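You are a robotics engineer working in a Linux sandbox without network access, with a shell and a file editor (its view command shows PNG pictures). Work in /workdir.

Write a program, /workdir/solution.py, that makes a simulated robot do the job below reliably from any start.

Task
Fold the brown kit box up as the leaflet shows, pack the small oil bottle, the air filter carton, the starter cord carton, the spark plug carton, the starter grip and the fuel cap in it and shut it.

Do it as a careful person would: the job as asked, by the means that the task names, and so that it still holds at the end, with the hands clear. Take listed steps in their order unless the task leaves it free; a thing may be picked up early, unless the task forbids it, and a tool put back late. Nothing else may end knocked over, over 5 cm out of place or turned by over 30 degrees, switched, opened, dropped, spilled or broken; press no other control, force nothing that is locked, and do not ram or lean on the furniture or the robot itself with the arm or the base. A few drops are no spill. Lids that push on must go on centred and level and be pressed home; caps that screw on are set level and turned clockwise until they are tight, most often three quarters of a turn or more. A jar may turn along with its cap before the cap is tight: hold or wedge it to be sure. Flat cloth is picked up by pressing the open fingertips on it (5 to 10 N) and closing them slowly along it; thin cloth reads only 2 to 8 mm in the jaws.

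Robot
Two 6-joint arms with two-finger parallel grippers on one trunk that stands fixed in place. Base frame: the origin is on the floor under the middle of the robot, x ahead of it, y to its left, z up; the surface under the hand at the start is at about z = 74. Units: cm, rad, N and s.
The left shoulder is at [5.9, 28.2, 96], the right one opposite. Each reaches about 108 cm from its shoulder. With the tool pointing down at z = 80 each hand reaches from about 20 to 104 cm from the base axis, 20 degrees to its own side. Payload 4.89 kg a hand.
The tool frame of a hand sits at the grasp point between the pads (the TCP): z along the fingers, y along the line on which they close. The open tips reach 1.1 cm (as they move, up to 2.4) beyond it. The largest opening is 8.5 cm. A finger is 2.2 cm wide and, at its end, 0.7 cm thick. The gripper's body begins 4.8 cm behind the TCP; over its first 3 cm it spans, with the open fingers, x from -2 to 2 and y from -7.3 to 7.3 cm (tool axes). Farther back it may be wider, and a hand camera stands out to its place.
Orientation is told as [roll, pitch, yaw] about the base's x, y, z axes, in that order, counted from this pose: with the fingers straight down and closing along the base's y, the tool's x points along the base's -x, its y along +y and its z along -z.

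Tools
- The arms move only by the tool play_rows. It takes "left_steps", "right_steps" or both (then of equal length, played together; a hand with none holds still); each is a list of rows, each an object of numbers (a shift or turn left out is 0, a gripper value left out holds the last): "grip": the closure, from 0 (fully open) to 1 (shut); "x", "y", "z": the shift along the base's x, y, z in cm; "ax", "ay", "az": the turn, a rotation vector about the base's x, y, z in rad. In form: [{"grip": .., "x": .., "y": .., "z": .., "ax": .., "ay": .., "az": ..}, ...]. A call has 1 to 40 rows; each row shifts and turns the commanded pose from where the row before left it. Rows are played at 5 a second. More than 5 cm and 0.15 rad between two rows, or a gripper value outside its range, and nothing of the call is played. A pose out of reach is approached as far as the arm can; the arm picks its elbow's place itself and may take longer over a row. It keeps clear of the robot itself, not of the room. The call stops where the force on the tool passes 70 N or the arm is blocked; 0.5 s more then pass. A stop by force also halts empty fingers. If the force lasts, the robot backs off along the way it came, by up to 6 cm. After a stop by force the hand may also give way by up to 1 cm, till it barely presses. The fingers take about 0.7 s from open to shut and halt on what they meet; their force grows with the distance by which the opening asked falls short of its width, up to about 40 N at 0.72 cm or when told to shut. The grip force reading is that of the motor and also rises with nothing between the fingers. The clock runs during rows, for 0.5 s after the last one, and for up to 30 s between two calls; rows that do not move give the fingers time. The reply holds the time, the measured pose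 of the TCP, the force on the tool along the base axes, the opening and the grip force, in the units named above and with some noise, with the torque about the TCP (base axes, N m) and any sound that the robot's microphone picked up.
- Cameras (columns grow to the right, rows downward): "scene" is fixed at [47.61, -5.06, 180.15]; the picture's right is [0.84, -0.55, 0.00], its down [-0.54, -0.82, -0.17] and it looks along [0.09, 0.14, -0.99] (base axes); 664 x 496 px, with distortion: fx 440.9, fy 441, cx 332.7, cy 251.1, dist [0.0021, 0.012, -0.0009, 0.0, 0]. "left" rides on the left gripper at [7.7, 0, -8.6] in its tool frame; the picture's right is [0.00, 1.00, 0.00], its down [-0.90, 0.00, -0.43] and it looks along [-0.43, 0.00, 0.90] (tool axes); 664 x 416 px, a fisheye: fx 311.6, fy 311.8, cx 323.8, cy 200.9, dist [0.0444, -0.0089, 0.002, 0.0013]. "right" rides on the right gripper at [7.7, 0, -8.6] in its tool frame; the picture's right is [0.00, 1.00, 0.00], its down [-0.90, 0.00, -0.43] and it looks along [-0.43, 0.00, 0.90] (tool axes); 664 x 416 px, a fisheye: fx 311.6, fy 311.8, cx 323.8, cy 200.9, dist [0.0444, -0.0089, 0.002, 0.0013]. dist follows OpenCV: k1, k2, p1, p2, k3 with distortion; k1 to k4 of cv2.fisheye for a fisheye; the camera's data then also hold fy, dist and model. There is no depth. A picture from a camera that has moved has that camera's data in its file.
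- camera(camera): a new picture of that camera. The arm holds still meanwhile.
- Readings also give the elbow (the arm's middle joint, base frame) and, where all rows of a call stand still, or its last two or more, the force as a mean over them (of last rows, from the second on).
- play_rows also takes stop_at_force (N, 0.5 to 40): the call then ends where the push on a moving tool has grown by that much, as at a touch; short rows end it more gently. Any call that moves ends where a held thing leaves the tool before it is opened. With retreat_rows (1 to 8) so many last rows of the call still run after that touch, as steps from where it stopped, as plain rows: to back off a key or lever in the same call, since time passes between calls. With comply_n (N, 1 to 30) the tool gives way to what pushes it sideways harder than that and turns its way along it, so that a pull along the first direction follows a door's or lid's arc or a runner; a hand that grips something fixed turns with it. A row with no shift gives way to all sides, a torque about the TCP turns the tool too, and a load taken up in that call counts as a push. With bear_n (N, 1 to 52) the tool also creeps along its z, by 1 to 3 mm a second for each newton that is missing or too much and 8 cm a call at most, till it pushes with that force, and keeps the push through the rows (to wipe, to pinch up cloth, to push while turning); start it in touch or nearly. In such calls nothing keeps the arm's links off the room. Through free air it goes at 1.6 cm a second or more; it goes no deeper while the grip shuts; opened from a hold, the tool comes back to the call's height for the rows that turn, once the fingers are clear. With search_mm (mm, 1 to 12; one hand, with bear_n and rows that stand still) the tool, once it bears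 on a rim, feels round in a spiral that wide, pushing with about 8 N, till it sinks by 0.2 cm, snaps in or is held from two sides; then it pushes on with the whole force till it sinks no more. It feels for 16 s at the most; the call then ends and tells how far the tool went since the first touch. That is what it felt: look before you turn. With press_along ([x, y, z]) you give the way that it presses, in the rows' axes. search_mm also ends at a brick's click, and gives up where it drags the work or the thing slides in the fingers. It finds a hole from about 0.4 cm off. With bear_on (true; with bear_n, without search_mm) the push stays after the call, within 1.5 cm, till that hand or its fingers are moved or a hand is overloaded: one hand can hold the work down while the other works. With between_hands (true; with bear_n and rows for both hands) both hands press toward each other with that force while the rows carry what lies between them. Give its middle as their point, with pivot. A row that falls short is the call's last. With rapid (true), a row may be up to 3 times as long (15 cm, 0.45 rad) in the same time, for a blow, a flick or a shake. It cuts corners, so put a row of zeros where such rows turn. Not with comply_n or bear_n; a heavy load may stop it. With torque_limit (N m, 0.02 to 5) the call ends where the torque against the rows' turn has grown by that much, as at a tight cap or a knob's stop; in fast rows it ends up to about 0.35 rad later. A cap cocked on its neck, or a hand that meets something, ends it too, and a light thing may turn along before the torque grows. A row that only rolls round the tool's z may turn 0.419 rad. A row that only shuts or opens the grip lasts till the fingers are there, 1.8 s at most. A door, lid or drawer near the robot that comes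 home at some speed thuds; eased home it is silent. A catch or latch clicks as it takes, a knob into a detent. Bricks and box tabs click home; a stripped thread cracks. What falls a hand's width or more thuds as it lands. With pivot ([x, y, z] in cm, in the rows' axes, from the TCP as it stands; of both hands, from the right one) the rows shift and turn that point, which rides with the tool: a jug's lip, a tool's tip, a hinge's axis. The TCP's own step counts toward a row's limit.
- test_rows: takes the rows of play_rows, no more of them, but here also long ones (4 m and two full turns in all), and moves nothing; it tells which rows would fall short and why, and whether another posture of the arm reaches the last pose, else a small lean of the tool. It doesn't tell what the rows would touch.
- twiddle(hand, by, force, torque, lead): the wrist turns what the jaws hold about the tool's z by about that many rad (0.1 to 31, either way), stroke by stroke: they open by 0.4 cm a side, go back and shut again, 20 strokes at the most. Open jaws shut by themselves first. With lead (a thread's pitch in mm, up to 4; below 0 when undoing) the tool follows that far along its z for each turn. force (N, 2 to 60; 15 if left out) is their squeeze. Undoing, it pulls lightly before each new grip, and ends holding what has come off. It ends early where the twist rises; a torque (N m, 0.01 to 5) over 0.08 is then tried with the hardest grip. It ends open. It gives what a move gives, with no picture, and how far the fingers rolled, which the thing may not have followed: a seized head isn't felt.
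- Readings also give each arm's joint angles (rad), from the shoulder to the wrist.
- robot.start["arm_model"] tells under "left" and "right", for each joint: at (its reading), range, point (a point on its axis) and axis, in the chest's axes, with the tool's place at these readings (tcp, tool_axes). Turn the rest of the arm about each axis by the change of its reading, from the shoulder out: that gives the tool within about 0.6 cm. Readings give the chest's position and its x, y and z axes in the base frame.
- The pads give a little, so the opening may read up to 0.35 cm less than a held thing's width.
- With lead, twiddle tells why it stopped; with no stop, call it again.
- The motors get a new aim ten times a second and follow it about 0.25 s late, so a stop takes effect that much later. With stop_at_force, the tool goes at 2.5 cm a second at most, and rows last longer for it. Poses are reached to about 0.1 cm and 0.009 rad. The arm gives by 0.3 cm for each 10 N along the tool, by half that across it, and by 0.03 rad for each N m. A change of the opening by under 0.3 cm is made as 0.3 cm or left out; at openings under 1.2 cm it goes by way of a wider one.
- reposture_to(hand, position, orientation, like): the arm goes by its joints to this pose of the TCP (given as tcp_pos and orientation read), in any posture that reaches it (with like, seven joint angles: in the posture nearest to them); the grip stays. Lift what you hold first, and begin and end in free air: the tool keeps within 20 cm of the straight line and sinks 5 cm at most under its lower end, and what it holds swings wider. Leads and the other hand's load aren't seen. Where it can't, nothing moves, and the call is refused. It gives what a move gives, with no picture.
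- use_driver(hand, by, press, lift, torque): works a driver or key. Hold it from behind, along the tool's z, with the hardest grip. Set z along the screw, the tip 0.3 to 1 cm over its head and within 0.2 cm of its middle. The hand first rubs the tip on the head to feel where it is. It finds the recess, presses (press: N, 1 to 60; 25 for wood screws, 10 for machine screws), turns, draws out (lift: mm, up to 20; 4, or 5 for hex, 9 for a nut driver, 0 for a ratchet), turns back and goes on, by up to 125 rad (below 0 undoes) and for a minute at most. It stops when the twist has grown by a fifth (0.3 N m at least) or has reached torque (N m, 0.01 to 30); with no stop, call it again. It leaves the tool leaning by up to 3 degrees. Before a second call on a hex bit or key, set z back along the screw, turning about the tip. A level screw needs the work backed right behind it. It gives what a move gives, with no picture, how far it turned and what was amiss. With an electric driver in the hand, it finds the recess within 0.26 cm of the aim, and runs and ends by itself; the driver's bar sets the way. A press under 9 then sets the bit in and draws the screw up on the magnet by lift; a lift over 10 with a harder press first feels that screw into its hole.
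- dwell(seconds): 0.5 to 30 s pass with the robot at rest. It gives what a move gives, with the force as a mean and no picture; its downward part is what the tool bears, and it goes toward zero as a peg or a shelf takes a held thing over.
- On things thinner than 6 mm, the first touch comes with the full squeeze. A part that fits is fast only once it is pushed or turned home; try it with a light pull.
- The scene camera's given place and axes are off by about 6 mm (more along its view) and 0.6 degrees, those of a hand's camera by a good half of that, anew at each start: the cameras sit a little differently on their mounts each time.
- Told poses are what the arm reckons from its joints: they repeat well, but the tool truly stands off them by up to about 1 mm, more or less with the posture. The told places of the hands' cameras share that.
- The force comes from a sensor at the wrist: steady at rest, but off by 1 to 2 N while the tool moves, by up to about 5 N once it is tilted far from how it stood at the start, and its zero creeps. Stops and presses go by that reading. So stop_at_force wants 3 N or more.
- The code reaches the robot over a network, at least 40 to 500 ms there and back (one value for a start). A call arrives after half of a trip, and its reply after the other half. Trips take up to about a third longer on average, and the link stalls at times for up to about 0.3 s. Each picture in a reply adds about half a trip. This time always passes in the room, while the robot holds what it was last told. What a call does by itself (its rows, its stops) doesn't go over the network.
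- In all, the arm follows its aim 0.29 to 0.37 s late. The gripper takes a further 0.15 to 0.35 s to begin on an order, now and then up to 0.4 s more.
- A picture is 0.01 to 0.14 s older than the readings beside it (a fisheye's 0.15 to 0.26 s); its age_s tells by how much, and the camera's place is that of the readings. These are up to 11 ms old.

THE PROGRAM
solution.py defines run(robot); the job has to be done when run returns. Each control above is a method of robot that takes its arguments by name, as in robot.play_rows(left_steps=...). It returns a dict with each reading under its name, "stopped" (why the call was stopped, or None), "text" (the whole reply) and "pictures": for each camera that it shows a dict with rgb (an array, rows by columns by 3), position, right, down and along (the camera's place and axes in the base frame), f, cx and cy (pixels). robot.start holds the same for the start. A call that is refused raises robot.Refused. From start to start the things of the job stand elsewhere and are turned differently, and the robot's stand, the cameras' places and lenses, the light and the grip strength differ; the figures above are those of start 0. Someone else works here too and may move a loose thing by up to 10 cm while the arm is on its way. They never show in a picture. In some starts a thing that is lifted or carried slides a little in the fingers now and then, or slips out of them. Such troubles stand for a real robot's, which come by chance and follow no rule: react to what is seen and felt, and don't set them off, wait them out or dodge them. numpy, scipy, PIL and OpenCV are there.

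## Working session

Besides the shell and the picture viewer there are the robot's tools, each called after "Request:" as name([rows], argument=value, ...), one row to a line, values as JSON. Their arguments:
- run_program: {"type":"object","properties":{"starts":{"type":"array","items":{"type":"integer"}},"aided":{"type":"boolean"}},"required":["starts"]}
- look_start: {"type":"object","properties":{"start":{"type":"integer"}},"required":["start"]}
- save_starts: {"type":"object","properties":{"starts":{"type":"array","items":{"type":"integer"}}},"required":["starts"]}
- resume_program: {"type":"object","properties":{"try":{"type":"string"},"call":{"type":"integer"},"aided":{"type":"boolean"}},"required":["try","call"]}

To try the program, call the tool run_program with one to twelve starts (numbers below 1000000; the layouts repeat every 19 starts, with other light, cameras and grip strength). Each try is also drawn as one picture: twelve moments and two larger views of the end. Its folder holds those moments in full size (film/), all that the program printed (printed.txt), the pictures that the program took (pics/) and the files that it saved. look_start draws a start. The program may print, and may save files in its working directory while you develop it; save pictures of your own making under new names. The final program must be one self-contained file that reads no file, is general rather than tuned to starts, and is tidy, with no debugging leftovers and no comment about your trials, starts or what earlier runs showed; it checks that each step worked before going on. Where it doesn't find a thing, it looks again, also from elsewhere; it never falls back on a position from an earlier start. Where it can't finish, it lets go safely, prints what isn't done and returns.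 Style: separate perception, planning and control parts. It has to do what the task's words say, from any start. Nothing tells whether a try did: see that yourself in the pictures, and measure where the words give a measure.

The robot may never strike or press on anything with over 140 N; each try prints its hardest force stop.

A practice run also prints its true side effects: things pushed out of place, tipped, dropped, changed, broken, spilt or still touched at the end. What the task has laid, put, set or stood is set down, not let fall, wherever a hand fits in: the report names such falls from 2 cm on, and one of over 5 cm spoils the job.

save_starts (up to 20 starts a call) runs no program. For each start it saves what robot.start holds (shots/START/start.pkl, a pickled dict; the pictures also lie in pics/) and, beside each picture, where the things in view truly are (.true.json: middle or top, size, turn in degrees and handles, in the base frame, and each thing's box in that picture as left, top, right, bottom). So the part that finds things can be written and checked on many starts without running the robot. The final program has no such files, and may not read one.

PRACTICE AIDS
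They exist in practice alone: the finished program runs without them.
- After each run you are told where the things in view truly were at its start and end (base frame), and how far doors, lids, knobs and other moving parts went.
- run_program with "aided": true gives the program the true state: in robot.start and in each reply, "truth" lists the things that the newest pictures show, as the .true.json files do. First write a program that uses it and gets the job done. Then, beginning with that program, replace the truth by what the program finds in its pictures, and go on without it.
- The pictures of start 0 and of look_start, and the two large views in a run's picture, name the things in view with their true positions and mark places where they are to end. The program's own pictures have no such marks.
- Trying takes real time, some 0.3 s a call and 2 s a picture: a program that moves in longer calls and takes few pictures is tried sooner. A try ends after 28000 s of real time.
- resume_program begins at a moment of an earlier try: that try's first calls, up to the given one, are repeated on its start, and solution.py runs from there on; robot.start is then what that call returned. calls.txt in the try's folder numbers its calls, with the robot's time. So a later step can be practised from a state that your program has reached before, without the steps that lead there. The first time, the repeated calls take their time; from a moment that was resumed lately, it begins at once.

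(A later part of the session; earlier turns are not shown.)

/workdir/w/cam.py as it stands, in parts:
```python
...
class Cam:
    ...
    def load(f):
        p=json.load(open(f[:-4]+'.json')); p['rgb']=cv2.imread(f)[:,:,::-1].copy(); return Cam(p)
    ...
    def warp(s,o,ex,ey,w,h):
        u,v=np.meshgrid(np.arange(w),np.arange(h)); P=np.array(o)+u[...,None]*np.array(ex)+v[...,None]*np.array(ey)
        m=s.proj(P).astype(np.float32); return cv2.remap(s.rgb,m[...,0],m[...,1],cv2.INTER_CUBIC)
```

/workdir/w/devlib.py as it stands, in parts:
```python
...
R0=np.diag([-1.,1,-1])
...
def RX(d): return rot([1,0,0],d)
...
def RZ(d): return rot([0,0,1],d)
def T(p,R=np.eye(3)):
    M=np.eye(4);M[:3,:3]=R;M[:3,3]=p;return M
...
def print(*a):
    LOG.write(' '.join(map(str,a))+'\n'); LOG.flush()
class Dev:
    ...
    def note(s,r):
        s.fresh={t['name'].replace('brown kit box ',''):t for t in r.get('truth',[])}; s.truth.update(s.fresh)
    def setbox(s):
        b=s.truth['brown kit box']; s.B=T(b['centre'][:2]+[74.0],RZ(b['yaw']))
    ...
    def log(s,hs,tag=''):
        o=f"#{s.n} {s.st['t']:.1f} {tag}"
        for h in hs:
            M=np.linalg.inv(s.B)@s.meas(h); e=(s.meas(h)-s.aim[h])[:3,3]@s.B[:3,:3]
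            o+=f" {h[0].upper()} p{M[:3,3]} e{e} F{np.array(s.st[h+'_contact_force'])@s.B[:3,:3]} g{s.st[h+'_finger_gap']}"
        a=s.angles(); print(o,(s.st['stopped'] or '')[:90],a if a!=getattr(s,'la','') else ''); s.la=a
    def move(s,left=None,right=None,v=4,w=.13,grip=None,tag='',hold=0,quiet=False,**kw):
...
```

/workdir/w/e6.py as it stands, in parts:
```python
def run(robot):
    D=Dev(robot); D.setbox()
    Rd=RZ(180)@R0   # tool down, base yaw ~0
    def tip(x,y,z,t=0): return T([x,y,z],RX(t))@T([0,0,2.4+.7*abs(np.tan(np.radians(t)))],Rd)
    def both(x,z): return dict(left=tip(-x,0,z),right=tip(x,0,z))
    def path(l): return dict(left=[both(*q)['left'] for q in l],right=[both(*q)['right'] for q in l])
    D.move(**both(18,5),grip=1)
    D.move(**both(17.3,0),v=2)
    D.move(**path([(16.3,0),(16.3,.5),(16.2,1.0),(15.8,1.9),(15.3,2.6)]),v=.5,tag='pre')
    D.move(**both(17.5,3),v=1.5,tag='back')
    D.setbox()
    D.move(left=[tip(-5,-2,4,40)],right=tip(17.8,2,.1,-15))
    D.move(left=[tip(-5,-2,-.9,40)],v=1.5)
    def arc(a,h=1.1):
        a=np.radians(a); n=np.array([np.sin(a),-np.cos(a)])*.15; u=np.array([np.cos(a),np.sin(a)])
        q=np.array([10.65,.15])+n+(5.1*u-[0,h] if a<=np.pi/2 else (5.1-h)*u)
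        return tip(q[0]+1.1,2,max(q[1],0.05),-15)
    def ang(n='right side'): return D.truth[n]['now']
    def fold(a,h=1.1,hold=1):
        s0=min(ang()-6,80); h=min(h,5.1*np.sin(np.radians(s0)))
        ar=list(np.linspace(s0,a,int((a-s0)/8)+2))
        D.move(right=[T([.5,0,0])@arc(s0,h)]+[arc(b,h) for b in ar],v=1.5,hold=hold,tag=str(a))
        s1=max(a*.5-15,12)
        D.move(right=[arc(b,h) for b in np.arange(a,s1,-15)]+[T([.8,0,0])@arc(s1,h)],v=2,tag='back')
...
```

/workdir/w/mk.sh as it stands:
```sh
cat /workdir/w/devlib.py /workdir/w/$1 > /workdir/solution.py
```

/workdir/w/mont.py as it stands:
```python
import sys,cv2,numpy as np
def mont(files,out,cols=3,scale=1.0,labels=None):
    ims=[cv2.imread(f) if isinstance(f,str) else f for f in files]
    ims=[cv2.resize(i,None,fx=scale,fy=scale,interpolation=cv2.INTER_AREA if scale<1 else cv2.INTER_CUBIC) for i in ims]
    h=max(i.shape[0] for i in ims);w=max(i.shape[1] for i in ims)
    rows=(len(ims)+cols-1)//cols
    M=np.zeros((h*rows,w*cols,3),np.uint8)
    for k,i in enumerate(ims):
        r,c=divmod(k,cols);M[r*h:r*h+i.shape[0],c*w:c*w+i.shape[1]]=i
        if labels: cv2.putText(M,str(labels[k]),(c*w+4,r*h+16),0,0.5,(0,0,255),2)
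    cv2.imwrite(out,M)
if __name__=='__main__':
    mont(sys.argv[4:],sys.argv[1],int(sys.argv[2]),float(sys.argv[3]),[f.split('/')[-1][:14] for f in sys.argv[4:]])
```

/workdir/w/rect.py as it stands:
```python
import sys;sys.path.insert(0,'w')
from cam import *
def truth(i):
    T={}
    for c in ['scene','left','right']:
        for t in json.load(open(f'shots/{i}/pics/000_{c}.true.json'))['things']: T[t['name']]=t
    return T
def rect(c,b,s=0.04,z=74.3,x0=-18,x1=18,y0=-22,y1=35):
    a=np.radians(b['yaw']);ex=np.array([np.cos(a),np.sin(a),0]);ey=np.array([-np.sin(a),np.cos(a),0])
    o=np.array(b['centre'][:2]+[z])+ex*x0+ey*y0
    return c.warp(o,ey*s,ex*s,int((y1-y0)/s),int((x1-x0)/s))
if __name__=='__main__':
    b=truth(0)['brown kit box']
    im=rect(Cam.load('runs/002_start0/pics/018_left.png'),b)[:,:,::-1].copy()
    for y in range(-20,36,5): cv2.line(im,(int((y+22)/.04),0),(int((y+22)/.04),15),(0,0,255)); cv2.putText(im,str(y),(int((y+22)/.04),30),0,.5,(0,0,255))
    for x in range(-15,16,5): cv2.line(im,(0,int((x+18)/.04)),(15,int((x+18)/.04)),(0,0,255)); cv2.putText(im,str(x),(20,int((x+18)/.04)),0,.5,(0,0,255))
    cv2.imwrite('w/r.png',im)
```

Request:
run_program(starts=[1], aided=true)

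```text
start 1: the program ran to its end; ended at 85 s after 24 calls; force stops 0; side effects: kit box is still touched; picture: runs/011_start1/film.png
truly, at the start (base frame, cm): brown kit box middle [68.8, 8.1, 74.1], turned -176.0 degrees; small oil bottle middle [52.2, -22.7, 75.0], turned 149.0 degrees; brown kit box inside top [68.8, 8.0, 74.3], turned -176.0 degrees; air filter carton middle [66.3, 44.5, 75.0], turned 85.0 degrees; starter cord carton middle [68.0, 34.6, 75.0], turned 164.0 degrees; spark plug carton middle [53.7, 37.6, 75.1], turned 40.0 degrees; starter grip middle [59.1, -34.7, 74.9], turned 82.0 degrees; fuel cap middle [86.4, -24.9, 75.0], turned 152.0 degrees; brown kit box lid flap middle [70.9, -22.5, 74.1], turned to 0.0 degrees (shut 90.0, open 0.0); brown kit box right lid wing middle [58.1, -13.9, 74.1], turned to 0.0 degrees (shut 90.0, open 0.0); brown kit box lid middle [70.2, -12.7, 74.1], turned to 0.0 degrees (shut 90.0, open 0.0); brown kit box left lid wing middle [82.4, -12.2, 74.1], turned to 0.0 degrees (shut 90.0, open 0.0); brown kit box inner wall middle [67.7, 24.6, 74.1], turned to -0.0 degrees (shut 90.0, open 0.0); brown kit box back wall middle [69.5, -2.6, 74.1], turned to -0.0 degrees (shut 90.0, open 0.0); brown kit box right back ear middle [56.3, -3.4, 74.1], turned to 0.0 degrees (shut 90.0, open 0.0); brown kit box wall top middle [67.9, 21.7, 74.1], turned to -0.0 degrees (shut 90.0, open 0.0)
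truly, at the end (base frame, cm): brown kit box middle [68.9, 8.2, 74.1], turned -176.0 degrees; small oil bottle middle [52.2, -22.7, 75.0], turned 149.0 degrees; brown kit box inside top [68.9, 8.0, 74.3], turned -176.0 degrees; air filter carton middle [66.3, 44.5, 75.0], turned 85.0 degrees; starter cord carton middle [68.0, 34.6, 75.0], turned 164.0 degrees; spark plug carton middle [53.7, 37.6, 75.1], turned 40.0 degrees; starter grip middle [59.1, -34.7, 74.9], turned 82.0 degrees; fuel cap middle [86.4, -24.9, 75.0], turned 152.0 degrees; brown kit box right side middle [55.8, 7.2, 74.6], turned to 9.3 degrees (shut 90.0, open 0.0); brown kit box front wall middle [68.1, 18.9, 74.1], turned to 0.0 degrees (shut 90.0, open 0.0); brown kit box left side middle [82.0, 9.1, 74.8], turned to 13.7 degrees (shut 90.0, open 0.0); brown kit box right back ear middle [56.6, -3.4, 74.6], turned to -0.0 degrees (shut 90.0, open 0.0); brown kit box left front ear middle [81.2, 19.8, 74.8], turned to -0.0 degrees (shut 90.0, open 0.0); brown kit box wall top middle [67.9, 21.7, 74.2], turned to -0.0 degrees (shut 90.0, open 0.0); brown kit box inner wall middle [67.7, 24.6, 74.2], turned to -0.0 degrees (shut 90.0, open 0.0); brown kit box right front ear middle [55.0, 17.9, 74.6], turned to 0.0 degrees (shut 90.0, open 0.0)
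truly, parts that move: brown kit box lid flap turns from 90 (shut) to 0 (open) degrees: 0 at the start, 0 to 0 on the way, 0 at the end; brown kit box right lid wing turns from 90 (shut) to 0 (open) degrees: 0 at the start, 0 to 0 on the way, 0 at the end; brown kit box lid turns from 90 (shut) to 0 (open) degrees: 0 at the start, 0 to 0 on the way, 0 at the end; brown kit box left lid wing turns from 90 (shut) to 0 (open) degrees: 0 at the start, 0 to 0 on the way, 0 at the end; brown kit box inner wall turns from 90 (shut) to 0 (open) degrees: -0 at the start, -0 to -0 on the way, -0 at the end; brown kit box back wall turns from 90 (shut) to 0 (open) degrees: -0 at the start, -0 to -0 on the way, 0 at the end; brown kit box right back ear turns from 90 (shut) to 0 (open) degrees: 0 at the start, 0 to 0 on the way, -0 at the end; brown kit box wall top turns from 90 (shut) to 0 (open) degrees: -0 at the start, -0 to -0 on the way, -0 at the end
```

```bash
cd /workdir; R=$(ls -d runs/* | tail -1); cat $R/log.txt | sed 's/ e\[[^]]*\]//g' | cut -c1-140; ls $R/pics
```

```text
#1 3.0  L p[-17.93  -0.01   7.43] F[ 0.09 -0.21  0.1 ] g0.0 R p[18.08  0.02  7.35] F[ 0.19 -0.11  0.4 ] g0.0  box [68.8, 8.1, 74.1] -176.0 t
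#2 4.4  L p[-17.26  -0.07   2.4 ] F[-0.2   0.01  1.2 ] g0.0 R p[17.28  0.03  2.38] F[0.51 0.16 0.5 ] g0.0  box [68.8, 8.1, 74.1] -176.0 t0 |
#3 7.4 pre L p[-15.85  -0.16   5.56] F[-14.78  -2.07   5.7 ] g0.0 R p[16.01 -0.04  4.96] F[18.1   0.74  4.6 ] g0.0  box [68.9, 8.2, 74.1] -1
#4 8.6 back L p[-17.46  -0.08   5.44] F[0.21 0.19 0.4 ] g0.0 R p[17.51  0.02  5.36] F[ 0.27 -0.42  0.  ] g0.0  box [68.8, 8.2, 74.1] -176.0 
#5 10.7  L p[-5.03 -3.96  6.35] F[ 1.63 -1.02  0.7 ] g0.0 R p[17.86  2.68  2.65] F[-0.62 -0.26  0.  ] g0.0  box [68.8, 8.2, 74.1] -176.0 t0 
#6 12.3  L p[-5.07 -3.94  2.32] F[ 7.48 -0.52 23.  ] g0.0  box [68.8, 8.1, 74.1] -176.0 t0 | rs=9 fw=0 ls=14 rbe=0 lfe=-0 wt=-0 iw=-0 rfe=0
#7 15.5 70 R p[13.72  2.7   7.06] F[-0.6   0.04  0.1 ] g0.0  box [68.9, 8.1, 74.1] -176.0 t0 | rs=9 fw=0 ls=14 rbe=0 lfe=-0 wt=-0 iw=-0 rfe=
#8 17.3 back R p[17.49  2.73  3.94] F[-0.9  -0.04  0.  ] g0.0  
#9 21.7 120 R p[9.54 2.7  6.85] F[-0.63 -0.36  0.5 ] g0.0  box [68.9, 8.1, 74.1] -176.0 t0 | rs=9 fw=0 ls=14 lfe=-0 rbe=0 wt=-0 iw=-0 bw=0
#10 23.9 back R p[16.3   2.78  5.81] F[-0.43 -0.37  0.5 ] g0.0  box [68.9, 8.1, 74.1] -176.0 t0 | rs=9 fw=0 ls=14 rbe=0 lfe=-0 wt=-0 iw=-0 r
#11 29.6 150 R p[7.72 2.78 5.11] F[-0.63 -0.36  0.  ] g0.0  box [68.9, 8.1, 74.1] -176.0 t0 | rs=9 fw=0 ls=14 rbe=0 lfe=-0 wt=-0 bw=0 iw=-0
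#12 32.0 back R p[15.37  2.74  6.66] F[-1.05 -0.73  0.1 ] g0.0  box [68.9, 8.1, 74.1] -176.0 t0 | rs=9 fw=0 ls=14 rbe=0 lfe=-0 wt=-0 iw=-0 r
#13 38.6 180 R p[7.07 2.75 2.74] F[-0.43 -0.37  0.2 ] g0.0  box [68.9, 8.1, 74.1] -176.0 t0 | rs=9 fw=0 ls=14 rbe=0 lfe=-0 wt=-0 bw=0 iw=-0
#14 41.2 back R p[14.15  2.78  7.17] F[-0.54 -0.56 -0.3 ] g0.0  box [68.9, 8.1, 74.1] -176.0 t0 | rs=9 fw=0 ls=14 rbe=0 lfe=-0 wt=-0 iw=-0 r
#15 47.8  R p[14.13  2.79  7.16] F[-0.64 -0.56  0.  ] g0.0  
#17 59.1 180 R p[7.05 2.74 2.73] F[-0.31 -0.18  0.4 ] g0.0  box [68.9, 8.2, 74.1] -176.0 t0 | rs=9 fw=0 ls=14 rbe=0 lfe=-0 wt=-0 bw=0 iw=-0
#18 61.7 back R p[14.07  2.79  7.12] F[-0.72 -0.25  0.2 ] g0.0  box [68.9, 8.2, 74.1] -176.0 t0 | rs=9 fw=0 ls=14 rbe=-0 lfe=-0 wt=-0 iw=-0 
#19 68.3  R p[14.11  2.79  7.16] F[-0.9   0.06  0.2 ] g0.0  
#20 85.1  R p[14.1   2.79  7.16] F[-0.93 -0.34  0.3 ] g0.0  
  #21 shot scene box [68.9, 8.2, 74.1] -176.0 t0 | rs=9 fw=0 ls=14 rbe=-0 lfe=-0 wt=-0 iw=-0 rfe=0
000_left.json
000_left.png
000_right.json
000_right.png
000_scene.json
000_scene.png
034_scene.json
034_scene.png
```

```bash
cd /workdir; python3 - <<'E'
s=open('w/e6.py').read()
s=s.replace("return tip(q[0]+1.1,2,max(q[1],0.05),-15)","return tip(q[0]+1.1-np.interp(a,[.5,1.3],[.35,0]),2,max(q[1],0.0),-15)")
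s=s.replace("s0=min(ang()-6,80); h=min(h,5.1*np.sin(np.radians(s0)))","s0=min(ang()-(6 if ang()>15 else 0),80); h=min(h,5.1*np.sin(np.radians(s0)))")
s=s.replace("        s1=max","        if ang()<a-25: raise RuntimeError('miss')\n        s1=max")
s=s.replace("T([.5,0,0])@arc(s0,h)","T([.8,0,0])@arc(s0,h)")
s=s.replace("(15.3,2.6)]","(15.2,2.7),(14.7,3.2)]")
open('w/e6.py','w').write(s)
E
sh w/mk.sh e6.py
```

```text
(no output)
```

Request:
run_program(starts=[1], aided=true)

```text
start 1: the program ran to its end; ended at 79 s after 23 calls; force stops 0; side effects: kit box is still touched; picture: runs/012_start1/film.png
truly, at the start (base frame, cm): brown kit box middle [68.8, 8.1, 74.1], turned -176.0 degrees; small oil bottle middle [52.2, -22.7, 75.0], turned 149.0 degrees; brown kit box inside top [68.8, 8.0, 74.3], turned -176.0 degrees; air filter carton middle [66.3, 44.5, 75.0], turned 85.0 degrees; starter cord carton middle [68.0, 34.6, 75.0], turned 164.0 degrees; spark plug carton middle [53.7, 37.6, 75.1], turned 40.0 degrees; starter grip middle [59.1, -34.7, 74.9], turned 82.0 degrees; fuel cap middle [86.4, -24.9, 75.0], turned 152.0 degrees; brown kit box lid flap middle [70.9, -22.5, 74.1], turned to 0.0 degrees (shut 90.0, open 0.0); brown kit box right lid wing middle [58.1, -13.9, 74.1], turned to 0.0 degrees (shut 90.0, open 0.0); brown kit box lid middle [70.2, -12.7, 74.1], turned to 0.0 degrees (shut 90.0, open 0.0); brown kit box left lid wing middle [82.4, -12.2, 74.1], turned to 0.0 degrees (shut 90.0, open 0.0); brown kit box inner wall middle [67.7, 24.6, 74.1], turned to -0.0 degrees (shut 90.0, open 0.0); brown kit box back wall middle [69.5, -2.6, 74.1], turned to -0.0 degrees (shut 90.0, open 0.0); brown kit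 box right back ear middle [56.3, -3.4, 74.1], turned to 0.0 degrees (shut 90.0, open 0.0); brown kit box wall top middle [67.9, 21.7, 74.1], turned to -0.0 degrees (shut 90.0, open 0.0)
truly, at the end (base frame, cm): brown kit box middle [69.0, 8.2, 74.1], turned -176.0 degrees; small oil bottle middle [52.2, -22.7, 75.0], turned 149.0 degrees; brown kit box inside top [69.0, 8.0, 74.3], turned -176.0 degrees; air filter carton middle [66.3, 44.5, 75.0], turned 85.0 degrees; starter cord carton middle [68.0, 34.6, 75.0], turned 164.0 degrees; spark plug carton middle [53.7, 37.6, 75.1], turned 40.0 degrees; starter grip middle [59.1, -34.7, 74.9], turned 82.0 degrees; fuel cap middle [86.4, -24.9, 75.0], turned 152.0 degrees; brown kit box right side middle [58.6, 7.4, 76.7], turned to 94.7 degrees (shut 90.0, open 0.0); brown kit box right back ear middle [57.4, -2.6, 76.9], turned to -44.0 degrees (shut 90.0, open 0.0); brown kit box front wall middle [68.2, 18.9, 74.2], turned to 0.1 degrees (shut 90.0, open 0.0); brown kit box left side middle [82.0, 9.2, 75.1], turned to 20.6 degrees (shut 90.0, open 0.0); brown kit box left front ear middle [81.2, 19.9, 75.0], turned to -0.0 degrees (shut 90.0, open 0.0); brown kit box wall top middle [68.0, 21.8, 74.2], turned to -0.0 degrees (shut 90.0, open 0.0); brown kit box right front ear middle [55.8, 17.2, 76.9], turned to -44.0 degrees (shut 90.0, open 0.0); brown kit box inner wall middle [67.8, 24.6, 74.2], turned to -0.0 degrees (shut 90.0, open 0.0)
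truly, parts that move: brown kit box lid flap turns from 90 (shut) to 0 (open) degrees: 0 at the start, 0 to 0 on the way, 0 at the end; brown kit box right lid wing turns from 90 (shut) to 0 (open) degrees: 0 at the start, 0 to 0 on the way, 0 at the end; brown kit box lid turns from 90 (shut) to 0 (open) degrees: 0 at the start, 0 to 0 on the way, 0 at the end; brown kit box left lid wing turns from 90 (shut) to 0 (open) degrees: 0 at the start, 0 to 0 on the way, 0 at the end; brown kit box inner wall turns from 90 (shut) to 0 (open) degrees: -0 at the start, -0 to -0 on the way, -0 at the end; brown kit box back wall turns from 90 (shut) to 0 (open) degrees: -0 at the start, -0 to 0.2 on the way, 0.1 at the end; brown kit box right back ear turns from 90 (shut) to 0 (open) degrees: 0 at the start, -78.9 to 0 on the way, -44 at the end; brown kit box wall top turns from 90 (shut) to 0 (open) degrees: -0 at the start, -0 to -0 on the way, -0 at the end
```

```bash
cd /workdir; cat > w/lg.sh <<'E'
R=$(ls -d /workdir/runs/* | tail -${1:-1} | head -1); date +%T; echo $R; cat $R/log.txt | sed 's/ e\[[^]]*\]//g; s/  */ /g; s/ g0.0//g; s/\[ /[/g; s/ [a-z]*=-\?0\b//g' | cut -c1-${2:-220}
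E
sh w/lg.sh
```

```text
06:15:11
/workdir/runs/012_start1
#1 3.0 L p[-17.93 -0.01 7.43] F[0.09 -0.21 0.1 ] R p[18.08 0.02 7.35] F[0.19 -0.11 0.4 ] box [68.8, 8.1, 74.1] -176.0 t0 |
#2 4.4 L p[-17.26 -0.07 2.4 ] F[-0.2 0.01 1.2 ] R p[17.28 0.03 2.38] F[0.51 0.16 0.5 ] box [68.8, 8.1, 74.1] -176.0 t0 |
#3 7.8 pre L p[-15.22 -0.15 6.31] F[-12.6 -1.02 8.3 ] R p[15.37 -0.05 5.81] F[18.8 2.19 10.2 ] box [68.9, 8.2, 74.1] -176.0 t0 | rs=42 ls=49
#4 9.0 back L p[-17.49 -0.05 5.45] F[0.3 -0.02 0.6 ] R p[17.54 0.04 5.4 ] F[0.21 0.09 0. ] box [68.8, 8.2, 74.2] -176.0 t0 | ls=21 rs=16
#5 11.3 L p[-5.02 -4.01 6.37] F[1.54 -0.91 0.9 ] R p[17.83 2.7 2.63] F[-0.84 -0.54 0.2 ] box [68.8, 8.2, 74.2] -176.0 t0 | rs=16 ls=21
#6 13.0 L p[-5.07 -3.98 2.32] F[7.77 -0.64 24.1 ] box [68.8, 8.2, 74.1] -176.0 t0 | rs=16 ls=21
#7 16.0 70 R p[13.77 2.71 6.41] F[2.69 -0.29 -1.8 ] box [68.9, 8.2, 74.1] -176.0 t0 | rs=67 ls=21
#8 17.8 back R p[17.08 2.73 3.32] F[-0.61 -0.06 -0.1 ] box [68.9, 8.2, 74.1] -176.0 t0 | rs=32 ls=21
#9 21.6 120 R p[9.98 2.7 6.35] F[2.23 0.35 1.6 ] box [68.9, 8.2, 74.1] -176.0 t0 | rs=115 ls=21
#10 23.6 back R p[16.11 2.7 5.1 ] F[-0.55 -0.66 -0.1 ] box [68.9, 8.2, 74.1] -176.0 t0 | rs=58 ls=21
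#11 27.6 150 R p[8.51 2.67 5.14] F[3.97 0.93 8.9 ] box [68.9, 8.2, 74.1] -176.0 t0 | rs=141 rbe=-12 ls=21
#12 30.8 back R p[15.16 2.6 5.81] F[-0.65 -0.76 0.2 ] box [68.9, 8.2, 74.1] -176.0 t0 | rs=73 ls=21
#13 35.2 180 R p[7.86 2.66 3.8 ] F[10.63 2.87 24.6 ] box [68.9, 8.2, 74.1] -176.0 t0 | rs=161 rbe=-79 ls=21 rfe=-79
#14 38.0 back R p[14.01 2.66 6.33] F[-0.73 -0.35 -0.1 ] box [69.0, 8.2, 74.1] -176.0 t0 | rs=85 rbe=-38 ls=21 rfe=-38
#15 44.6 R p[14. 2.66 6.32] F[-1.14 -0.52 -0.3 ] 
#16 52.4 180 R p[7.89 2.66 3.78] F[10.81 2.65 24.7 ] box [69.0, 8.2, 74.1] -176.0 t0 | rs=162 rbe=-79 ls=21 rfe=-79
#17 55.0 back R p[14.06 2.67 6.29] F[-0.92 -0.24 0.1 ] box [69.0, 8.2, 74.1] -176.0 t0 | rs=95 rbe=-44 ls=21 rfe=-44
#18 61.7 R p[14.05 2.67 6.29] F[-0.92 -0.24 0.2 ] 
#19 78.3 R p[14.05 2.67 6.29] F[-1.03 -0.33 0.3 ] 
 #20 shot scene box [69.0, 8.2, 74.1] -176.0 t0 | rs=95 rbe=-44 ls=21 rfe=-44
```

```bash
cd /workdir; cat > w/e7.py <<'E'
def run(robot):
    D=Dev(robot); D.setbox()
    Rd=RZ(180)@R0   # tool down, base yaw ~0
    def tip(x,y,z,t=0): return T([x,y,z],RX(t))@T([0,0,2.4+.7*abs(np.tan(np.radians(t)))],Rd)
    def arc(a,h=1.1):
        a=np.radians(a); n=np.array([np.sin(a),-np.cos(a)])*.15; u=np.array([np.cos(a),np.sin(a)])
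        q=np.array([10.65,.15])+n+(5.1*u-[0,h] if a<=np.pi/2 else (5.1-h)*u)
        return tip(q[0]+1.1,2,max(q[1],0.0),-15)
    def ang(n='right side'): return D.truth[n]['now']
    def fold(a,h=1.1,hold=0):
        s0=min(ang()-6,80)
        D.move(right=[arc(b,h) for b in np.linspace(s0,a,6)],v=1.5,tag=str(a))
        if hold: r=robot.dwell(seconds=hold); D.st.update(r); D.note(r); D.log(['right'],f'held {hold}')
        D.move(right=[arc(b,h) for b in np.linspace(a,55,4)],v=2,tag='back')
    fold(130);fold(130);fold(130,hold=3);fold(130,hold=8);fold(130,hold=25)
E
sh w/mk.sh e7.py
```

```text
(no output)
```

Request:
resume_program(try="runs/012_start1", call=10, aided=true)

```text
start 1: the program ran to its end; ended at 82 s after 13 calls; force stops 0; side effects: kit box is still touched; picture: runs/013_start1/film.png
truly, at the start (base frame, cm): brown kit box middle [68.8, 8.1, 74.1], turned -176.0 degrees; small oil bottle middle [52.2, -22.7, 75.0], turned 149.0 degrees; brown kit box inside top [68.8, 8.0, 74.3], turned -176.0 degrees; air filter carton middle [66.3, 44.5, 75.0], turned 85.0 degrees; starter cord carton middle [68.0, 34.6, 75.0], turned 164.0 degrees; spark plug carton middle [53.7, 37.6, 75.1], turned 40.0 degrees; starter grip middle [59.1, -34.7, 74.9], turned 82.0 degrees; fuel cap middle [86.4, -24.9, 75.0], turned 152.0 degrees; brown kit box lid flap middle [70.9, -22.5, 74.1], turned to 0.0 degrees (shut 90.0, open 0.0); brown kit box right lid wing middle [58.1, -13.9, 74.1], turned to 0.0 degrees (shut 90.0, open 0.0); brown kit box lid middle [70.2, -12.7, 74.1], turned to 0.0 degrees (shut 90.0, open 0.0); brown kit box left lid wing middle [82.4, -12.2, 74.1], turned to 0.0 degrees (shut 90.0, open 0.0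); brown kit box inner wall middle [67.7, 24.6, 74.1], turned to -0.0 degrees (shut 90.0, open 0.0); brown kit box back wall middle [69.5, -2.6, 74.1], turned to -0.0 degrees (shut 90.0, open 0.0); brown kit box right back ear middle [56.3, -3.4, 74.1], turned to 0.0 degrees (shut 90.0, open 0.0); brown kit box wall top middle [67.9, 21.7, 74.1], turned to -0.0 degrees (shut 90.0, open 0.0)
truly, at the end (base frame, cm): brown kit box middle [69.0, 8.2, 74.1], turned -176.0 degrees; small oil bottle middle [52.2, -22.7, 75.0], turned 149.0 degrees; brown kit box inside top [69.0, 8.0, 74.3], turned -176.0 degrees; air filter carton middle [66.3, 44.5, 75.0], turned 85.0 degrees; starter cord carton middle [68.0, 34.6, 75.0], turned 164.0 degrees; spark plug carton middle [53.7, 37.6, 75.1], turned 40.0 degrees; starter grip middle [59.1, -34.7, 74.9], turned 82.0 degrees; fuel cap middle [86.4, -24.9, 75.0], turned 152.0 degrees; brown kit box right side middle [57.7, 7.3, 76.6], turned to 75.5 degrees (shut 90.0, open 0.0); brown kit box front wall middle [68.2, 18.9, 74.2], turned to 0.1 degrees (shut 90.0, open 0.0); brown kit box left side middle [82.0, 9.2, 75.1], turned to 20.6 degrees (shut 90.0, open 0.0); brown kit box right back ear middle [58.6, -3.3, 76.6], turned to 0.0 degrees (shut 90.0, open 0.0); brown kit box left front ear middle [81.2, 19.9, 75.0], turned to -0.0 degrees (shut 90.0, open 0.0); brown kit box wall top middle [68.0, 21.8, 74.2], turned to -0.0 degrees (shut 90.0, open 0.0); brown kit box inner wall middle [67.7, 24.6, 74.2], turned to -0.0 degrees (shut 90.0, open 0.0); brown kit box right front ear middle [56.9, 18.0, 76.6], turned to 0.0 degrees (shut 90.0, open 0.0)
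truly, parts that move: brown kit box lid flap turns from 90 (shut) to 0 (open) degrees: 0 at the start, 0 to 0 on the way, 0 at the end; brown kit box right lid wing turns from 90 (shut) to 0 (open) degrees: 0 at the start, 0 to 0 on the way, 0 at the end; brown kit box lid turns from 90 (shut) to 0 (open) degrees: 0 at the start, 0 to 0 on the way, 0 at the end; brown kit box left lid wing turns from 90 (shut) to 0 (open) degrees: 0 at the start, 0 to 0 on the way, 0 at the end; brown kit box inner wall turns from 90 (shut) to 0 (open) degrees: -0 at the start, -0 to -0 on the way, -0 at the end; brown kit box back wall turns from 90 (shut) to 0 (open) degrees: -0 at the start, -0 to -0 on the way, 0 at the end; brown kit box right back ear turns from 90 (shut) to 0 (open) degrees: 0 at the start, 0 to 0 on the way, 0 at the end; brown kit box wall top turns from 90 (shut) to 0 (open) degrees: -0 at the start, -0 to -0 on the way, -0 at the end
```

```bash
cd /workdir; sh w/lg.sh
```

```text
06:20:53
/workdir/runs/013_start1
#1 25.6 130 R p[9.36 2.69 5.8 ] F[2.82 0.2 1.2 ] box [68.9, 8.2, 74.1] -176.0 t0 | rs=127 ls=21
#2 28.4 back R p[14.75 2.59 5.57] F[-0.63 -0.36 0.2 ] box [68.9, 8.2, 74.1] -176.0 t0 | rs=64 ls=21
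#3 30.4 130 R p[9.31 2.6 5.79] F[3.14 0.48 0.5 ] box [68.9, 8.2, 74.1] -176.0 t0 | rs=128 ls=21
#4 32.2 back R p[14.7 2.59 5.6 ] F[-0.71 -0.05 0.2 ] box [68.9, 8.2, 74.1] -176.0 t0 | rs=68 ls=21
#5 34.2 130 R p[9.29 2.59 5.83] F[2.67 -0.49 1. ] box [68.9, 8.2, 74.1] -176.0 t0 | rs=128 ls=21
#5 37.9 held 3 R p[9.25 2.58 5.8 ] F[1.9 -0.13 1.4 ] 
#6 39.7 back R p[14.69 2.62 5.61] F[-0.93 -0.44 0.4 ] box [68.9, 8.2, 74.1] -176.0 t0 | rs=74 ls=21
#7 41.7 130 R p[9.29 2.6 5.81] F[1.81 0.07 1.4 ] box [68.9, 8.2, 74.1] -176.0 t0 | rs=128 ls=21
#7 50.3 held 8 R p[9.26 2.6 5.8 ] F[1.57 -0.51 1.8 ] box [69.0, 8.2, 74.1] -176.0 t0 | rs=128 ls=21
#8 52.1 back R p[14.71 2.58 5.61] F[-0.71 -0.15 0. ] box [69.0, 8.2, 74.1] -176.0 t0 | rs=76 ls=21
#9 54.1 130 R p[9.26 2.54 5.81] F[2.54 -0.88 0.9 ] box [69.0, 8.2, 74.1] -176.0 t0 | rs=128 ls=21
#9 79.8 held 25 R p[9.22 2.57 5.82] F[1.95 -0.84 1.5 ] 
#10 81.6 back R p[14.72 2.58 5.61] F[-0.45 -0.77 0.3 ] box [69.0, 8.2, 74.1] -176.0 t0 | rs=76 ls=21
```

```bash
cd /workdir; cat > w/top.py <<'E'
import sys;sys.path.insert(0,'w')
from rect import *
from mont import mont
ims=[]
for i in range(19):
    s=.33
    c=Cam.load(f'shots/{i}/pics/000_scene.png')
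    im=c.warp([112,65,74],[0,-s,0],[-s,0,0],int(125/s),int(85/s))[:,:,::-1].copy()
    P=lambda x,y:(int((65-y)/s),int((112-x)/s))
    for x in (40,60,80,100): cv2.line(im,P(x,65),P(x,62),(0,0,255),1);cv2.line(im,P(x,1),P(x,-1),(0,0,255),1)
    for n,t in truth(i).items():
        if 'size' in t and 'centre' in t and 'kit' not in n:
            r=cv2.boxPoints(((t['centre'][0],t['centre'][1]),t['size'][:2],t['yaw']));cv2.polylines(im,[np.array([P(*q) for q in r])],True,(255,0,255),1)
            if 'leaf' in n: print(i,t)
    ims.append(im)
mont(ims,'w/m1.png',4,1,list(range(19)))
E
python3 w/top.py
```

```text
(no output)
```

View /workdir/w/m1.png

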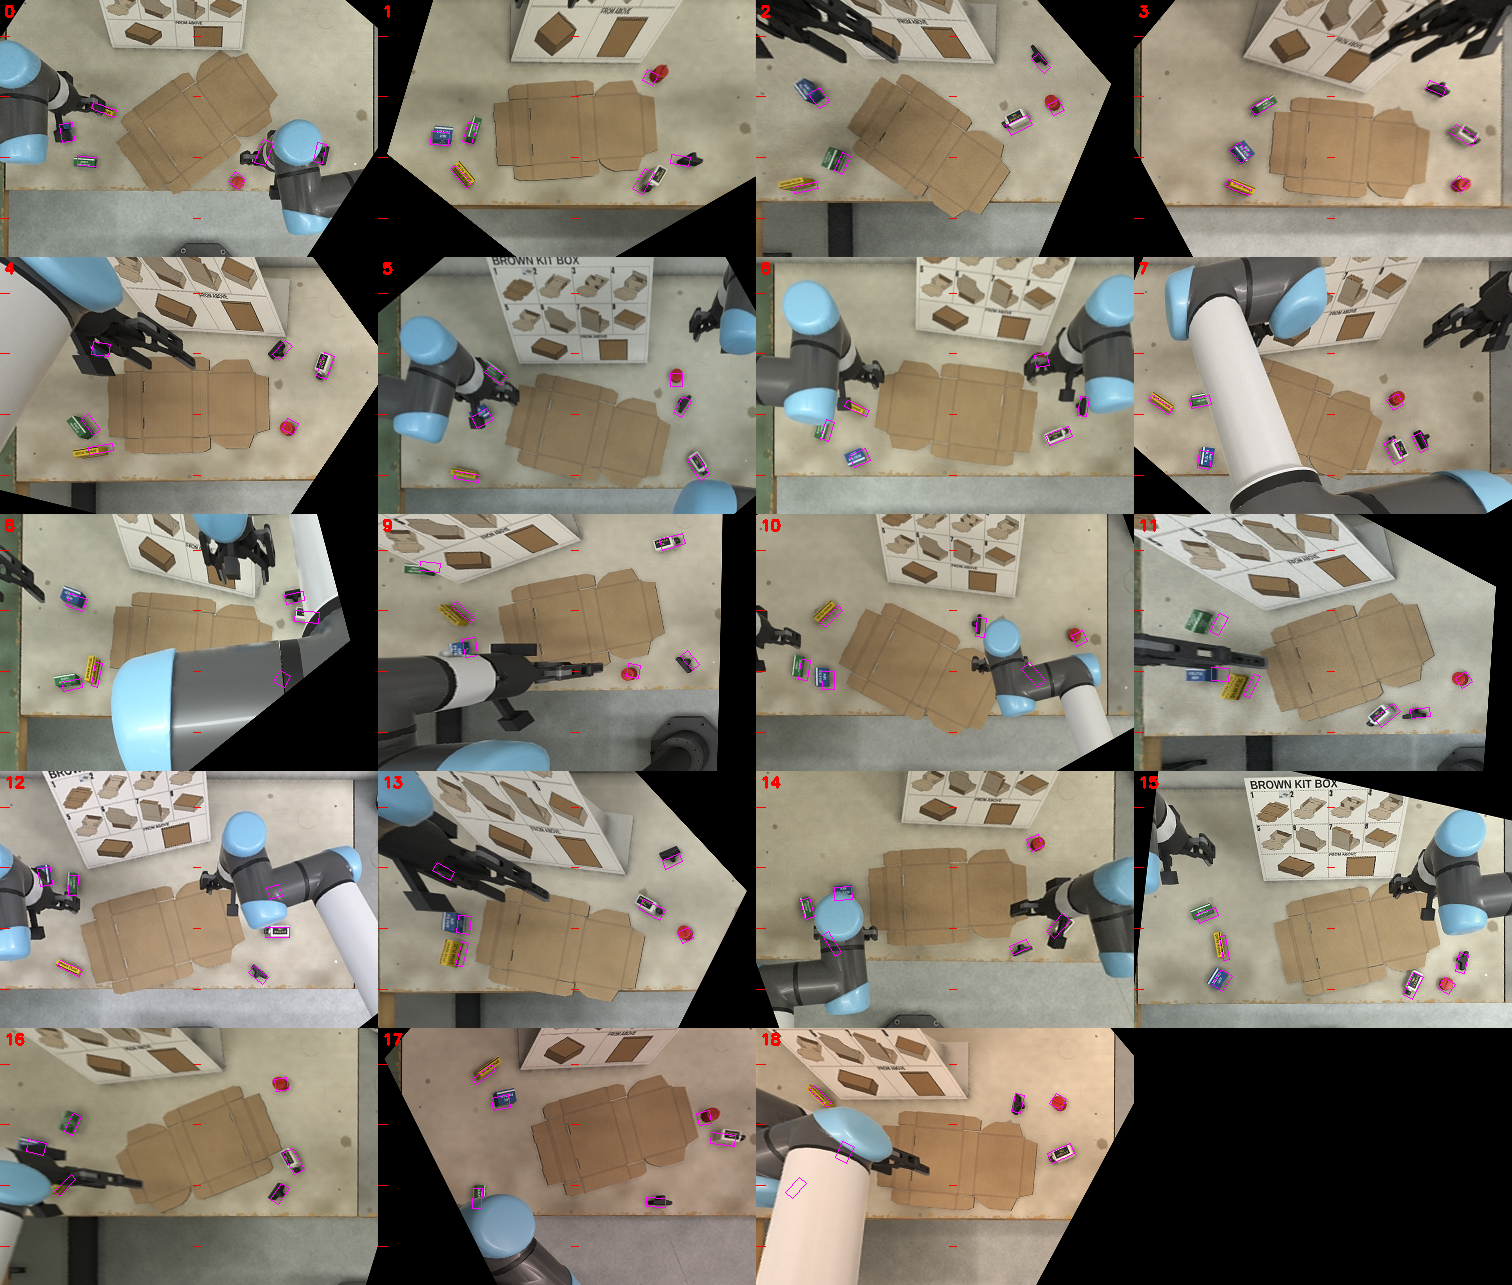

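```bash
mkdir -p /workdir/src; cd /workdir; cat > src/a_head.py <<'E'
"""Fold the brown kit box, pack the six parts in it and shut it.

Lengths are in cm, forces in N, angles in degrees unless a name says otherwise.
The box frame has u across the box (toward the robot), v from the front wall
toward the lid and w up from the table.
"""
from dataclasses import dataclass
from typing import Optional

import cv2
import numpy as np
from scipy import ndimage
from scipy.optimize import least_squares
from scipy.spatial.transform import Rotation

# ----------------------------------------------------------------------------
# Geometry
# ----------------------------------------------------------------------------

HANDS = ('left', 'right')
U, V, W = np.eye(3)
TABLE_Z = 74.0
TOOL_DOWN = np.diag([-1.0, 1.0, -1.0])
MAX_GAP = 8.5
FINGER_WIDTH, FINGER_THICK = 2.2, 0.7

CARD = 0.3
HALF_WIDTH, HALF_DEPTH, WALL = 10.65, 8.15, 5.1
EAR_V, EAR = 7.85, 5.7
WALL_TOP, INNER_WALL = 0.7, 4.95
LID_V, LID_HALF, LID = HALF_DEPTH + WALL, 10.2, 15.3
FLAP_V, FLAP, WING = LID_V + LID, 4.2, 4.2


class Trouble(Exception):
    """A step did not work out."""


def sind(angle):
    return np.sin(np.radians(angle))


def cosd(angle):
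    return np.cos(np.radians(angle))


def turn(axis, angle):
    return Rotation.from_rotvec(np.asarray(axis, float) * np.radians(angle)).as_matrix()


def wrap(angle, period=360.0):
    return (angle + period / 2) % period - period / 2


def pose(position, rotation):
    matrix = np.eye(4)
    matrix[:3, :3], matrix[:3, 3] = rotation, position
    return matrix


def shifted(matrix, shift):
    return pose(matrix[:3, 3] + shift, matrix[:3, :3])


def tip_reach(gap):
    """How far the fingertips stand beyond the TCP at this opening."""
    return np.sqrt(5.75 ** 2 - (gap / 2 - 0.55) ** 2) - 3.3


@dataclass(frozen=True)
class BoxFrame:
    """Where the box lies. `heading` is the direction from its front wall to its lid."""
    x: float
    y: float
    heading: float

    @property
    def side(self):
        """+1 with the lid on the robot's right, -1 (a mirrored frame) with it on its left."""
        return 1.0 if sind(self.heading) < 0 else -1.0

    @property
    def axes(self):
        v = np.array([cosd(self.heading), sind(self.heading), 0.0])
        return np.column_stack([self.side * np.cross(v, W), v, W])

    @property
    def front_hand(self):
        return 'left' if self.side > 0 else 'right'

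    @property
    def lid_hand(self):
        return 'right' if self.side > 0 else 'left'

    def points(self, local):
        return np.asarray(local, float) @ self.axes.T + [self.x, self.y, TABLE_Z]

    def local(self, points):
        return (np.asarray(points, float) - [self.x, self.y, TABLE_Z]) @ self.axes

    def tool_pose(self, local):
        return pose(self.points(local[:3, 3]), self.axes @ local[:3, :3] * [1, self.side, 1])

    def local_pose(self, matrix):
        return pose(self.local(matrix[:3, 3]), self.axes.T @ matrix[:3, :3] * [1, self.side, 1])


@dataclass(frozen=True)
class Way:
    """A waypoint: the tool's pose, the speed to it (cm/s), a new opening, and a rest there (s)."""
    pose: np.ndarray
    speed: float = 22.0
    gap: Optional[float] = None
    rest: float = 0.0

E
cat > src/d_control.py <<'E'

# ----------------------------------------------------------------------------
# Control
# ----------------------------------------------------------------------------

class Arms:
    """Turns waypoints into rows and keeps track of the readings and the commanded poses."""
    ROW_TIME, ROW_TURN, CALL_ROWS = 0.2, 0.14, 40

    def __init__(self, robot):
        self.robot = robot
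        self.readings = dict(robot.start)
        self.aim = {hand: self.measured(hand) for hand in HANDS}
        self.opening = {hand: self.gap(hand) for hand in HANDS}

    def measured(self, hand):
        rotation = Rotation.from_euler('xyz', self.readings[hand + '_orientation']).as_matrix()
        return pose(self.readings[hand + '_tcp_pos'], rotation @ TOOL_DOWN)

    def force(self, hand):
        return np.array(self.readings[hand + '_contact_force'])

    def gap(self, hand):
        return self.readings[hand + '_finger_gap']

    def picture(self, camera):
        return self.robot.camera(camera=camera)['pictures'][camera]

    def _rows(self, hand, ways):
        rows, last = [], self.aim[hand]
        for way in ways:
            shift = way.pose[:3, 3] - last[:3, 3]
            twist = Rotation.from_matrix(way.pose[:3, :3] @ last[:3, :3].T).as_rotvec()
            count = int(np.ceil(max(np.linalg.norm(shift) / (way.speed * self.ROW_TIME),
                                    np.linalg.norm(twist) / self.ROW_TURN, 1e-3)))
            step = dict(zip(('x', 'y', 'z', 'ax', 'ay', 'az'), (np.r_[shift, twist] / count).tolist()))
            leg = [dict(step) for _ in range(count)]
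            leg += [{'x': 0.0} for _ in range(int(round(way.rest / self.ROW_TIME)))]
            if way.gap is not None:
                leg[0]['grip'] = float(np.clip(1 - way.gap / MAX_GAP, 0, 1))
                self.opening[hand] = way.gap
            rows += leg
            last = way.pose
        return rows

    def follow(self, paths, **options):
        """Plays the hands' waypoints together. Tells whether an asked-for force stop came."""
        rows = {hand: self._rows(hand, ways) for hand, ways in paths.items()}
        total = max(map(len, rows.values()))
        for hand_rows in rows.values():
            hand_rows += [{'x': 0.0} for _ in range(total - len(hand_rows))]
        for first in range(0, total, self.CALL_ROWS):
            steps = {hand + '_steps': rows[hand][first:first + self.CALL_ROWS] for hand in rows}
            reply = self.robot.play_rows(**steps, **options)
            self.readings.update(reply)
            short = [line for line in reply['text'].splitlines() if 'out of reach' in line]
            if reply['stopped'] or short:
                for hand in paths:
                    self.aim[hand] = self.measured(hand)
                if 'stop_at_force' in options and 'as was asked' in (reply['stopped'] or ''):
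                    return True
                raise Trouble(reply['stopped'] or short[0])
        for hand, ways in paths.items():
            self.aim[hand] = ways[-1].pose
        return False

E
cat > w/kin.py <<'E'
import numpy as np,pickle
from scipy.spatial.transform import Rotation as Rot
AM=pickle.load(open('/workdir/shots/0/start.pkl','rb'))['arm_model']
J=[0,1,3,4,5,6]
class Arm:
    def __init__(s,h):
        m=AM[h]; s.h=h; s.at=np.array(m['at'])[J]; s.P=np.array(m['point'])[J]+[0,0,96]; s.A=np.array(m['axis'])[J]; s.A/=np.linalg.norm(s.A,axis=1)[:,None]
        s.rng=np.array(m['range'])[J]; s.T0=np.eye(4); s.T0[:3,:3]=Rot.from_matrix(np.array(m['tool_axes']).T).as_matrix(); s.T0[:3,3]=np.array(m['tcp'])+[0,0,96]; s.q=s.at.copy()
    def fk(s,q):
        R=np.eye(3);t=np.zeros(3);P=[];A=[]
        Rs=Rot.from_rotvec(s.A*(q-s.at)[:,None]).as_matrix()
        for i in range(6):
            P.append(R@s.P[i]+t);A.append(R@s.A[i]); t=t+R@(s.P[i]-Rs[i]@s.P[i]); R=R@Rs[i]
        T=np.eye(4);T[:3,:3]=R;T[:3,3]=t
        return T@s.T0,np.array(P),np.array(A)
    def ik(s,T):
        q=s.q.copy()
        for it in range(40):
            F,P,A=s.fk(q); e=np.r_[T[:3,3]-F[:3,3],30*Rot.from_matrix(T[:3,:3]@F[:3,:3].T).as_rotvec()]
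            if np.linalg.norm(e)<.02: break
            Jm=np.r_[np.cross(A,F[:3,3]-P).T,30*A.T]
            d=Jm.T@np.linalg.solve(Jm@Jm.T+.5*np.eye(6),e); q=np.clip(q+d/max(1,np.abs(d).max()/.3),s.rng[:,0],s.rng[:,1])
        s.q=q; return np.linalg.norm(e)
    def balls(s,gap=8.5):
        F,P,A=s.fk(s.q); x,y,z=F[:3,:3].T; t=F[:3,3]; B=[]
        def seg(a,b,r,n):
            for k in np.linspace(0,1,n): B.append(np.r_[a+(b-a)*k,r])
        seg(P[2],P[3],4.3,10); seg(P[3],P[4],4.5,4); w=P[4]+A[4]*((P[5]-P[4])@A[4]); d=(w-P[4])/10
        seg(P[4]-d*2.5,w,4.5,4); seg(w-z*2.5,t-z*9,4.3,8)
        hw=5.2+gap*.25
        seg(t-z*6.3-y*(hw-2),t-z*6.3+y*(hw-2),2.0,4); seg(t+x*8.3-z*10,t+x*8.3-z*10,2.6,1)
        for sg in(1,-1): seg(t+sg*y*(gap/2+.5)+z*1,t+sg*y*(gap/2+1.8)-z*4,1.2,4)
        return np.array(B)
def clear(a,b):
    d=np.linalg.norm(a[:,None,:3]-b[None,:,:3],axis=2)-a[:,None,3]-b[None,:,3]; i=np.unravel_index(d.argmin(),d.shape); return d.min(),i
if __name__=='__main__':
    L,R=Arm('left'),Arm('right')
    def T(p,e):
        M=np.eye(4);M[:3,:3]=Rot.from_euler('xyz',e).as_matrix()@np.diag([-1,1,-1]);M[:3,3]=p;return M
    a=np.radians(-176);B=np.array([[np.cos(a),-np.sin(a),0],[np.sin(a),np.cos(a),0],[0,0,1]]);o=np.array([68.8,8.1,74])
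    for n,(pl,tl,pr,tr) in dict(blocked=([-9.28,-.1,4.76],-12,[9.36,.1,4.82],12),okprev=([-9.27,0,4.96],-12,[9.34,0,5.0],12),t8fail=([-8,0,4],0,[8,0,4],0),t8ok=([8,0,4],0,[-8,0,4],0),t8ok15=([-8,0,4],-15,[8,0,4],15),hold=([-5,-4,2.3],-40,[7.07,2.75,2.74],15)).items():
        print(n,L.ik(T(o+B@pl,[np.radians(tl),0,.07])),R.ik(T(o+B@pr,[np.radians(tr),0,.07])),clear(L.balls(0),R.balls(0)))
E
python3 w/kin.py; grep -n "blocked" runs/008_start1/log.txt | cut -c1-330
```

```text
blocked 0.008665100676191247 4.063830124908266e-05 (np.float64(4.273336738967681), (np.int64(30), np.int64(25)))
okprev 0.0005099060757313356 0.0005444374134941398 (np.float64(4.179518858010847), (np.int64(30), np.int64(25)))
t8fail 0.0032550928741731707 0.0034878629870088987 (np.float64(-3.0928269465422833), (np.int64(14), np.int64(17)))
t8ok 0.003401818643730344 0.0001891583689744678 (np.float64(-2.413739719380981), (np.int64(17), np.int64(14)))
t8ok15 0.000252613732161905 0.0017488988977281527 (np.float64(2.287114562078721), (np.int64(30), np.int64(25)))
hold 0.0019777275731702477 0.0001470343352088904 (np.float64(7.710826018194101), (np.int64(30), np.int64(29)))
17:#16 28.8 170 L p[-9.28 -0.1   4.76] e[-1.08 -0.1   1.36] F[ 0.27 -0.42  0.5 ] g0.0 R p[9.36 0.1  4.82] e[1.16 0.1  1.42] F[-0.11 -0.19  0.2 ] g0.0 stopped in row 10 (left hand): the arm was blocked (arm near the other arm); the commanded box [68.2, 8.1, 74.1] -176.0 t0 | ls=12 rs=9 lfe=-0 lbe=-0 rbe=0 rfe=0 bw=0 fw=0
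```

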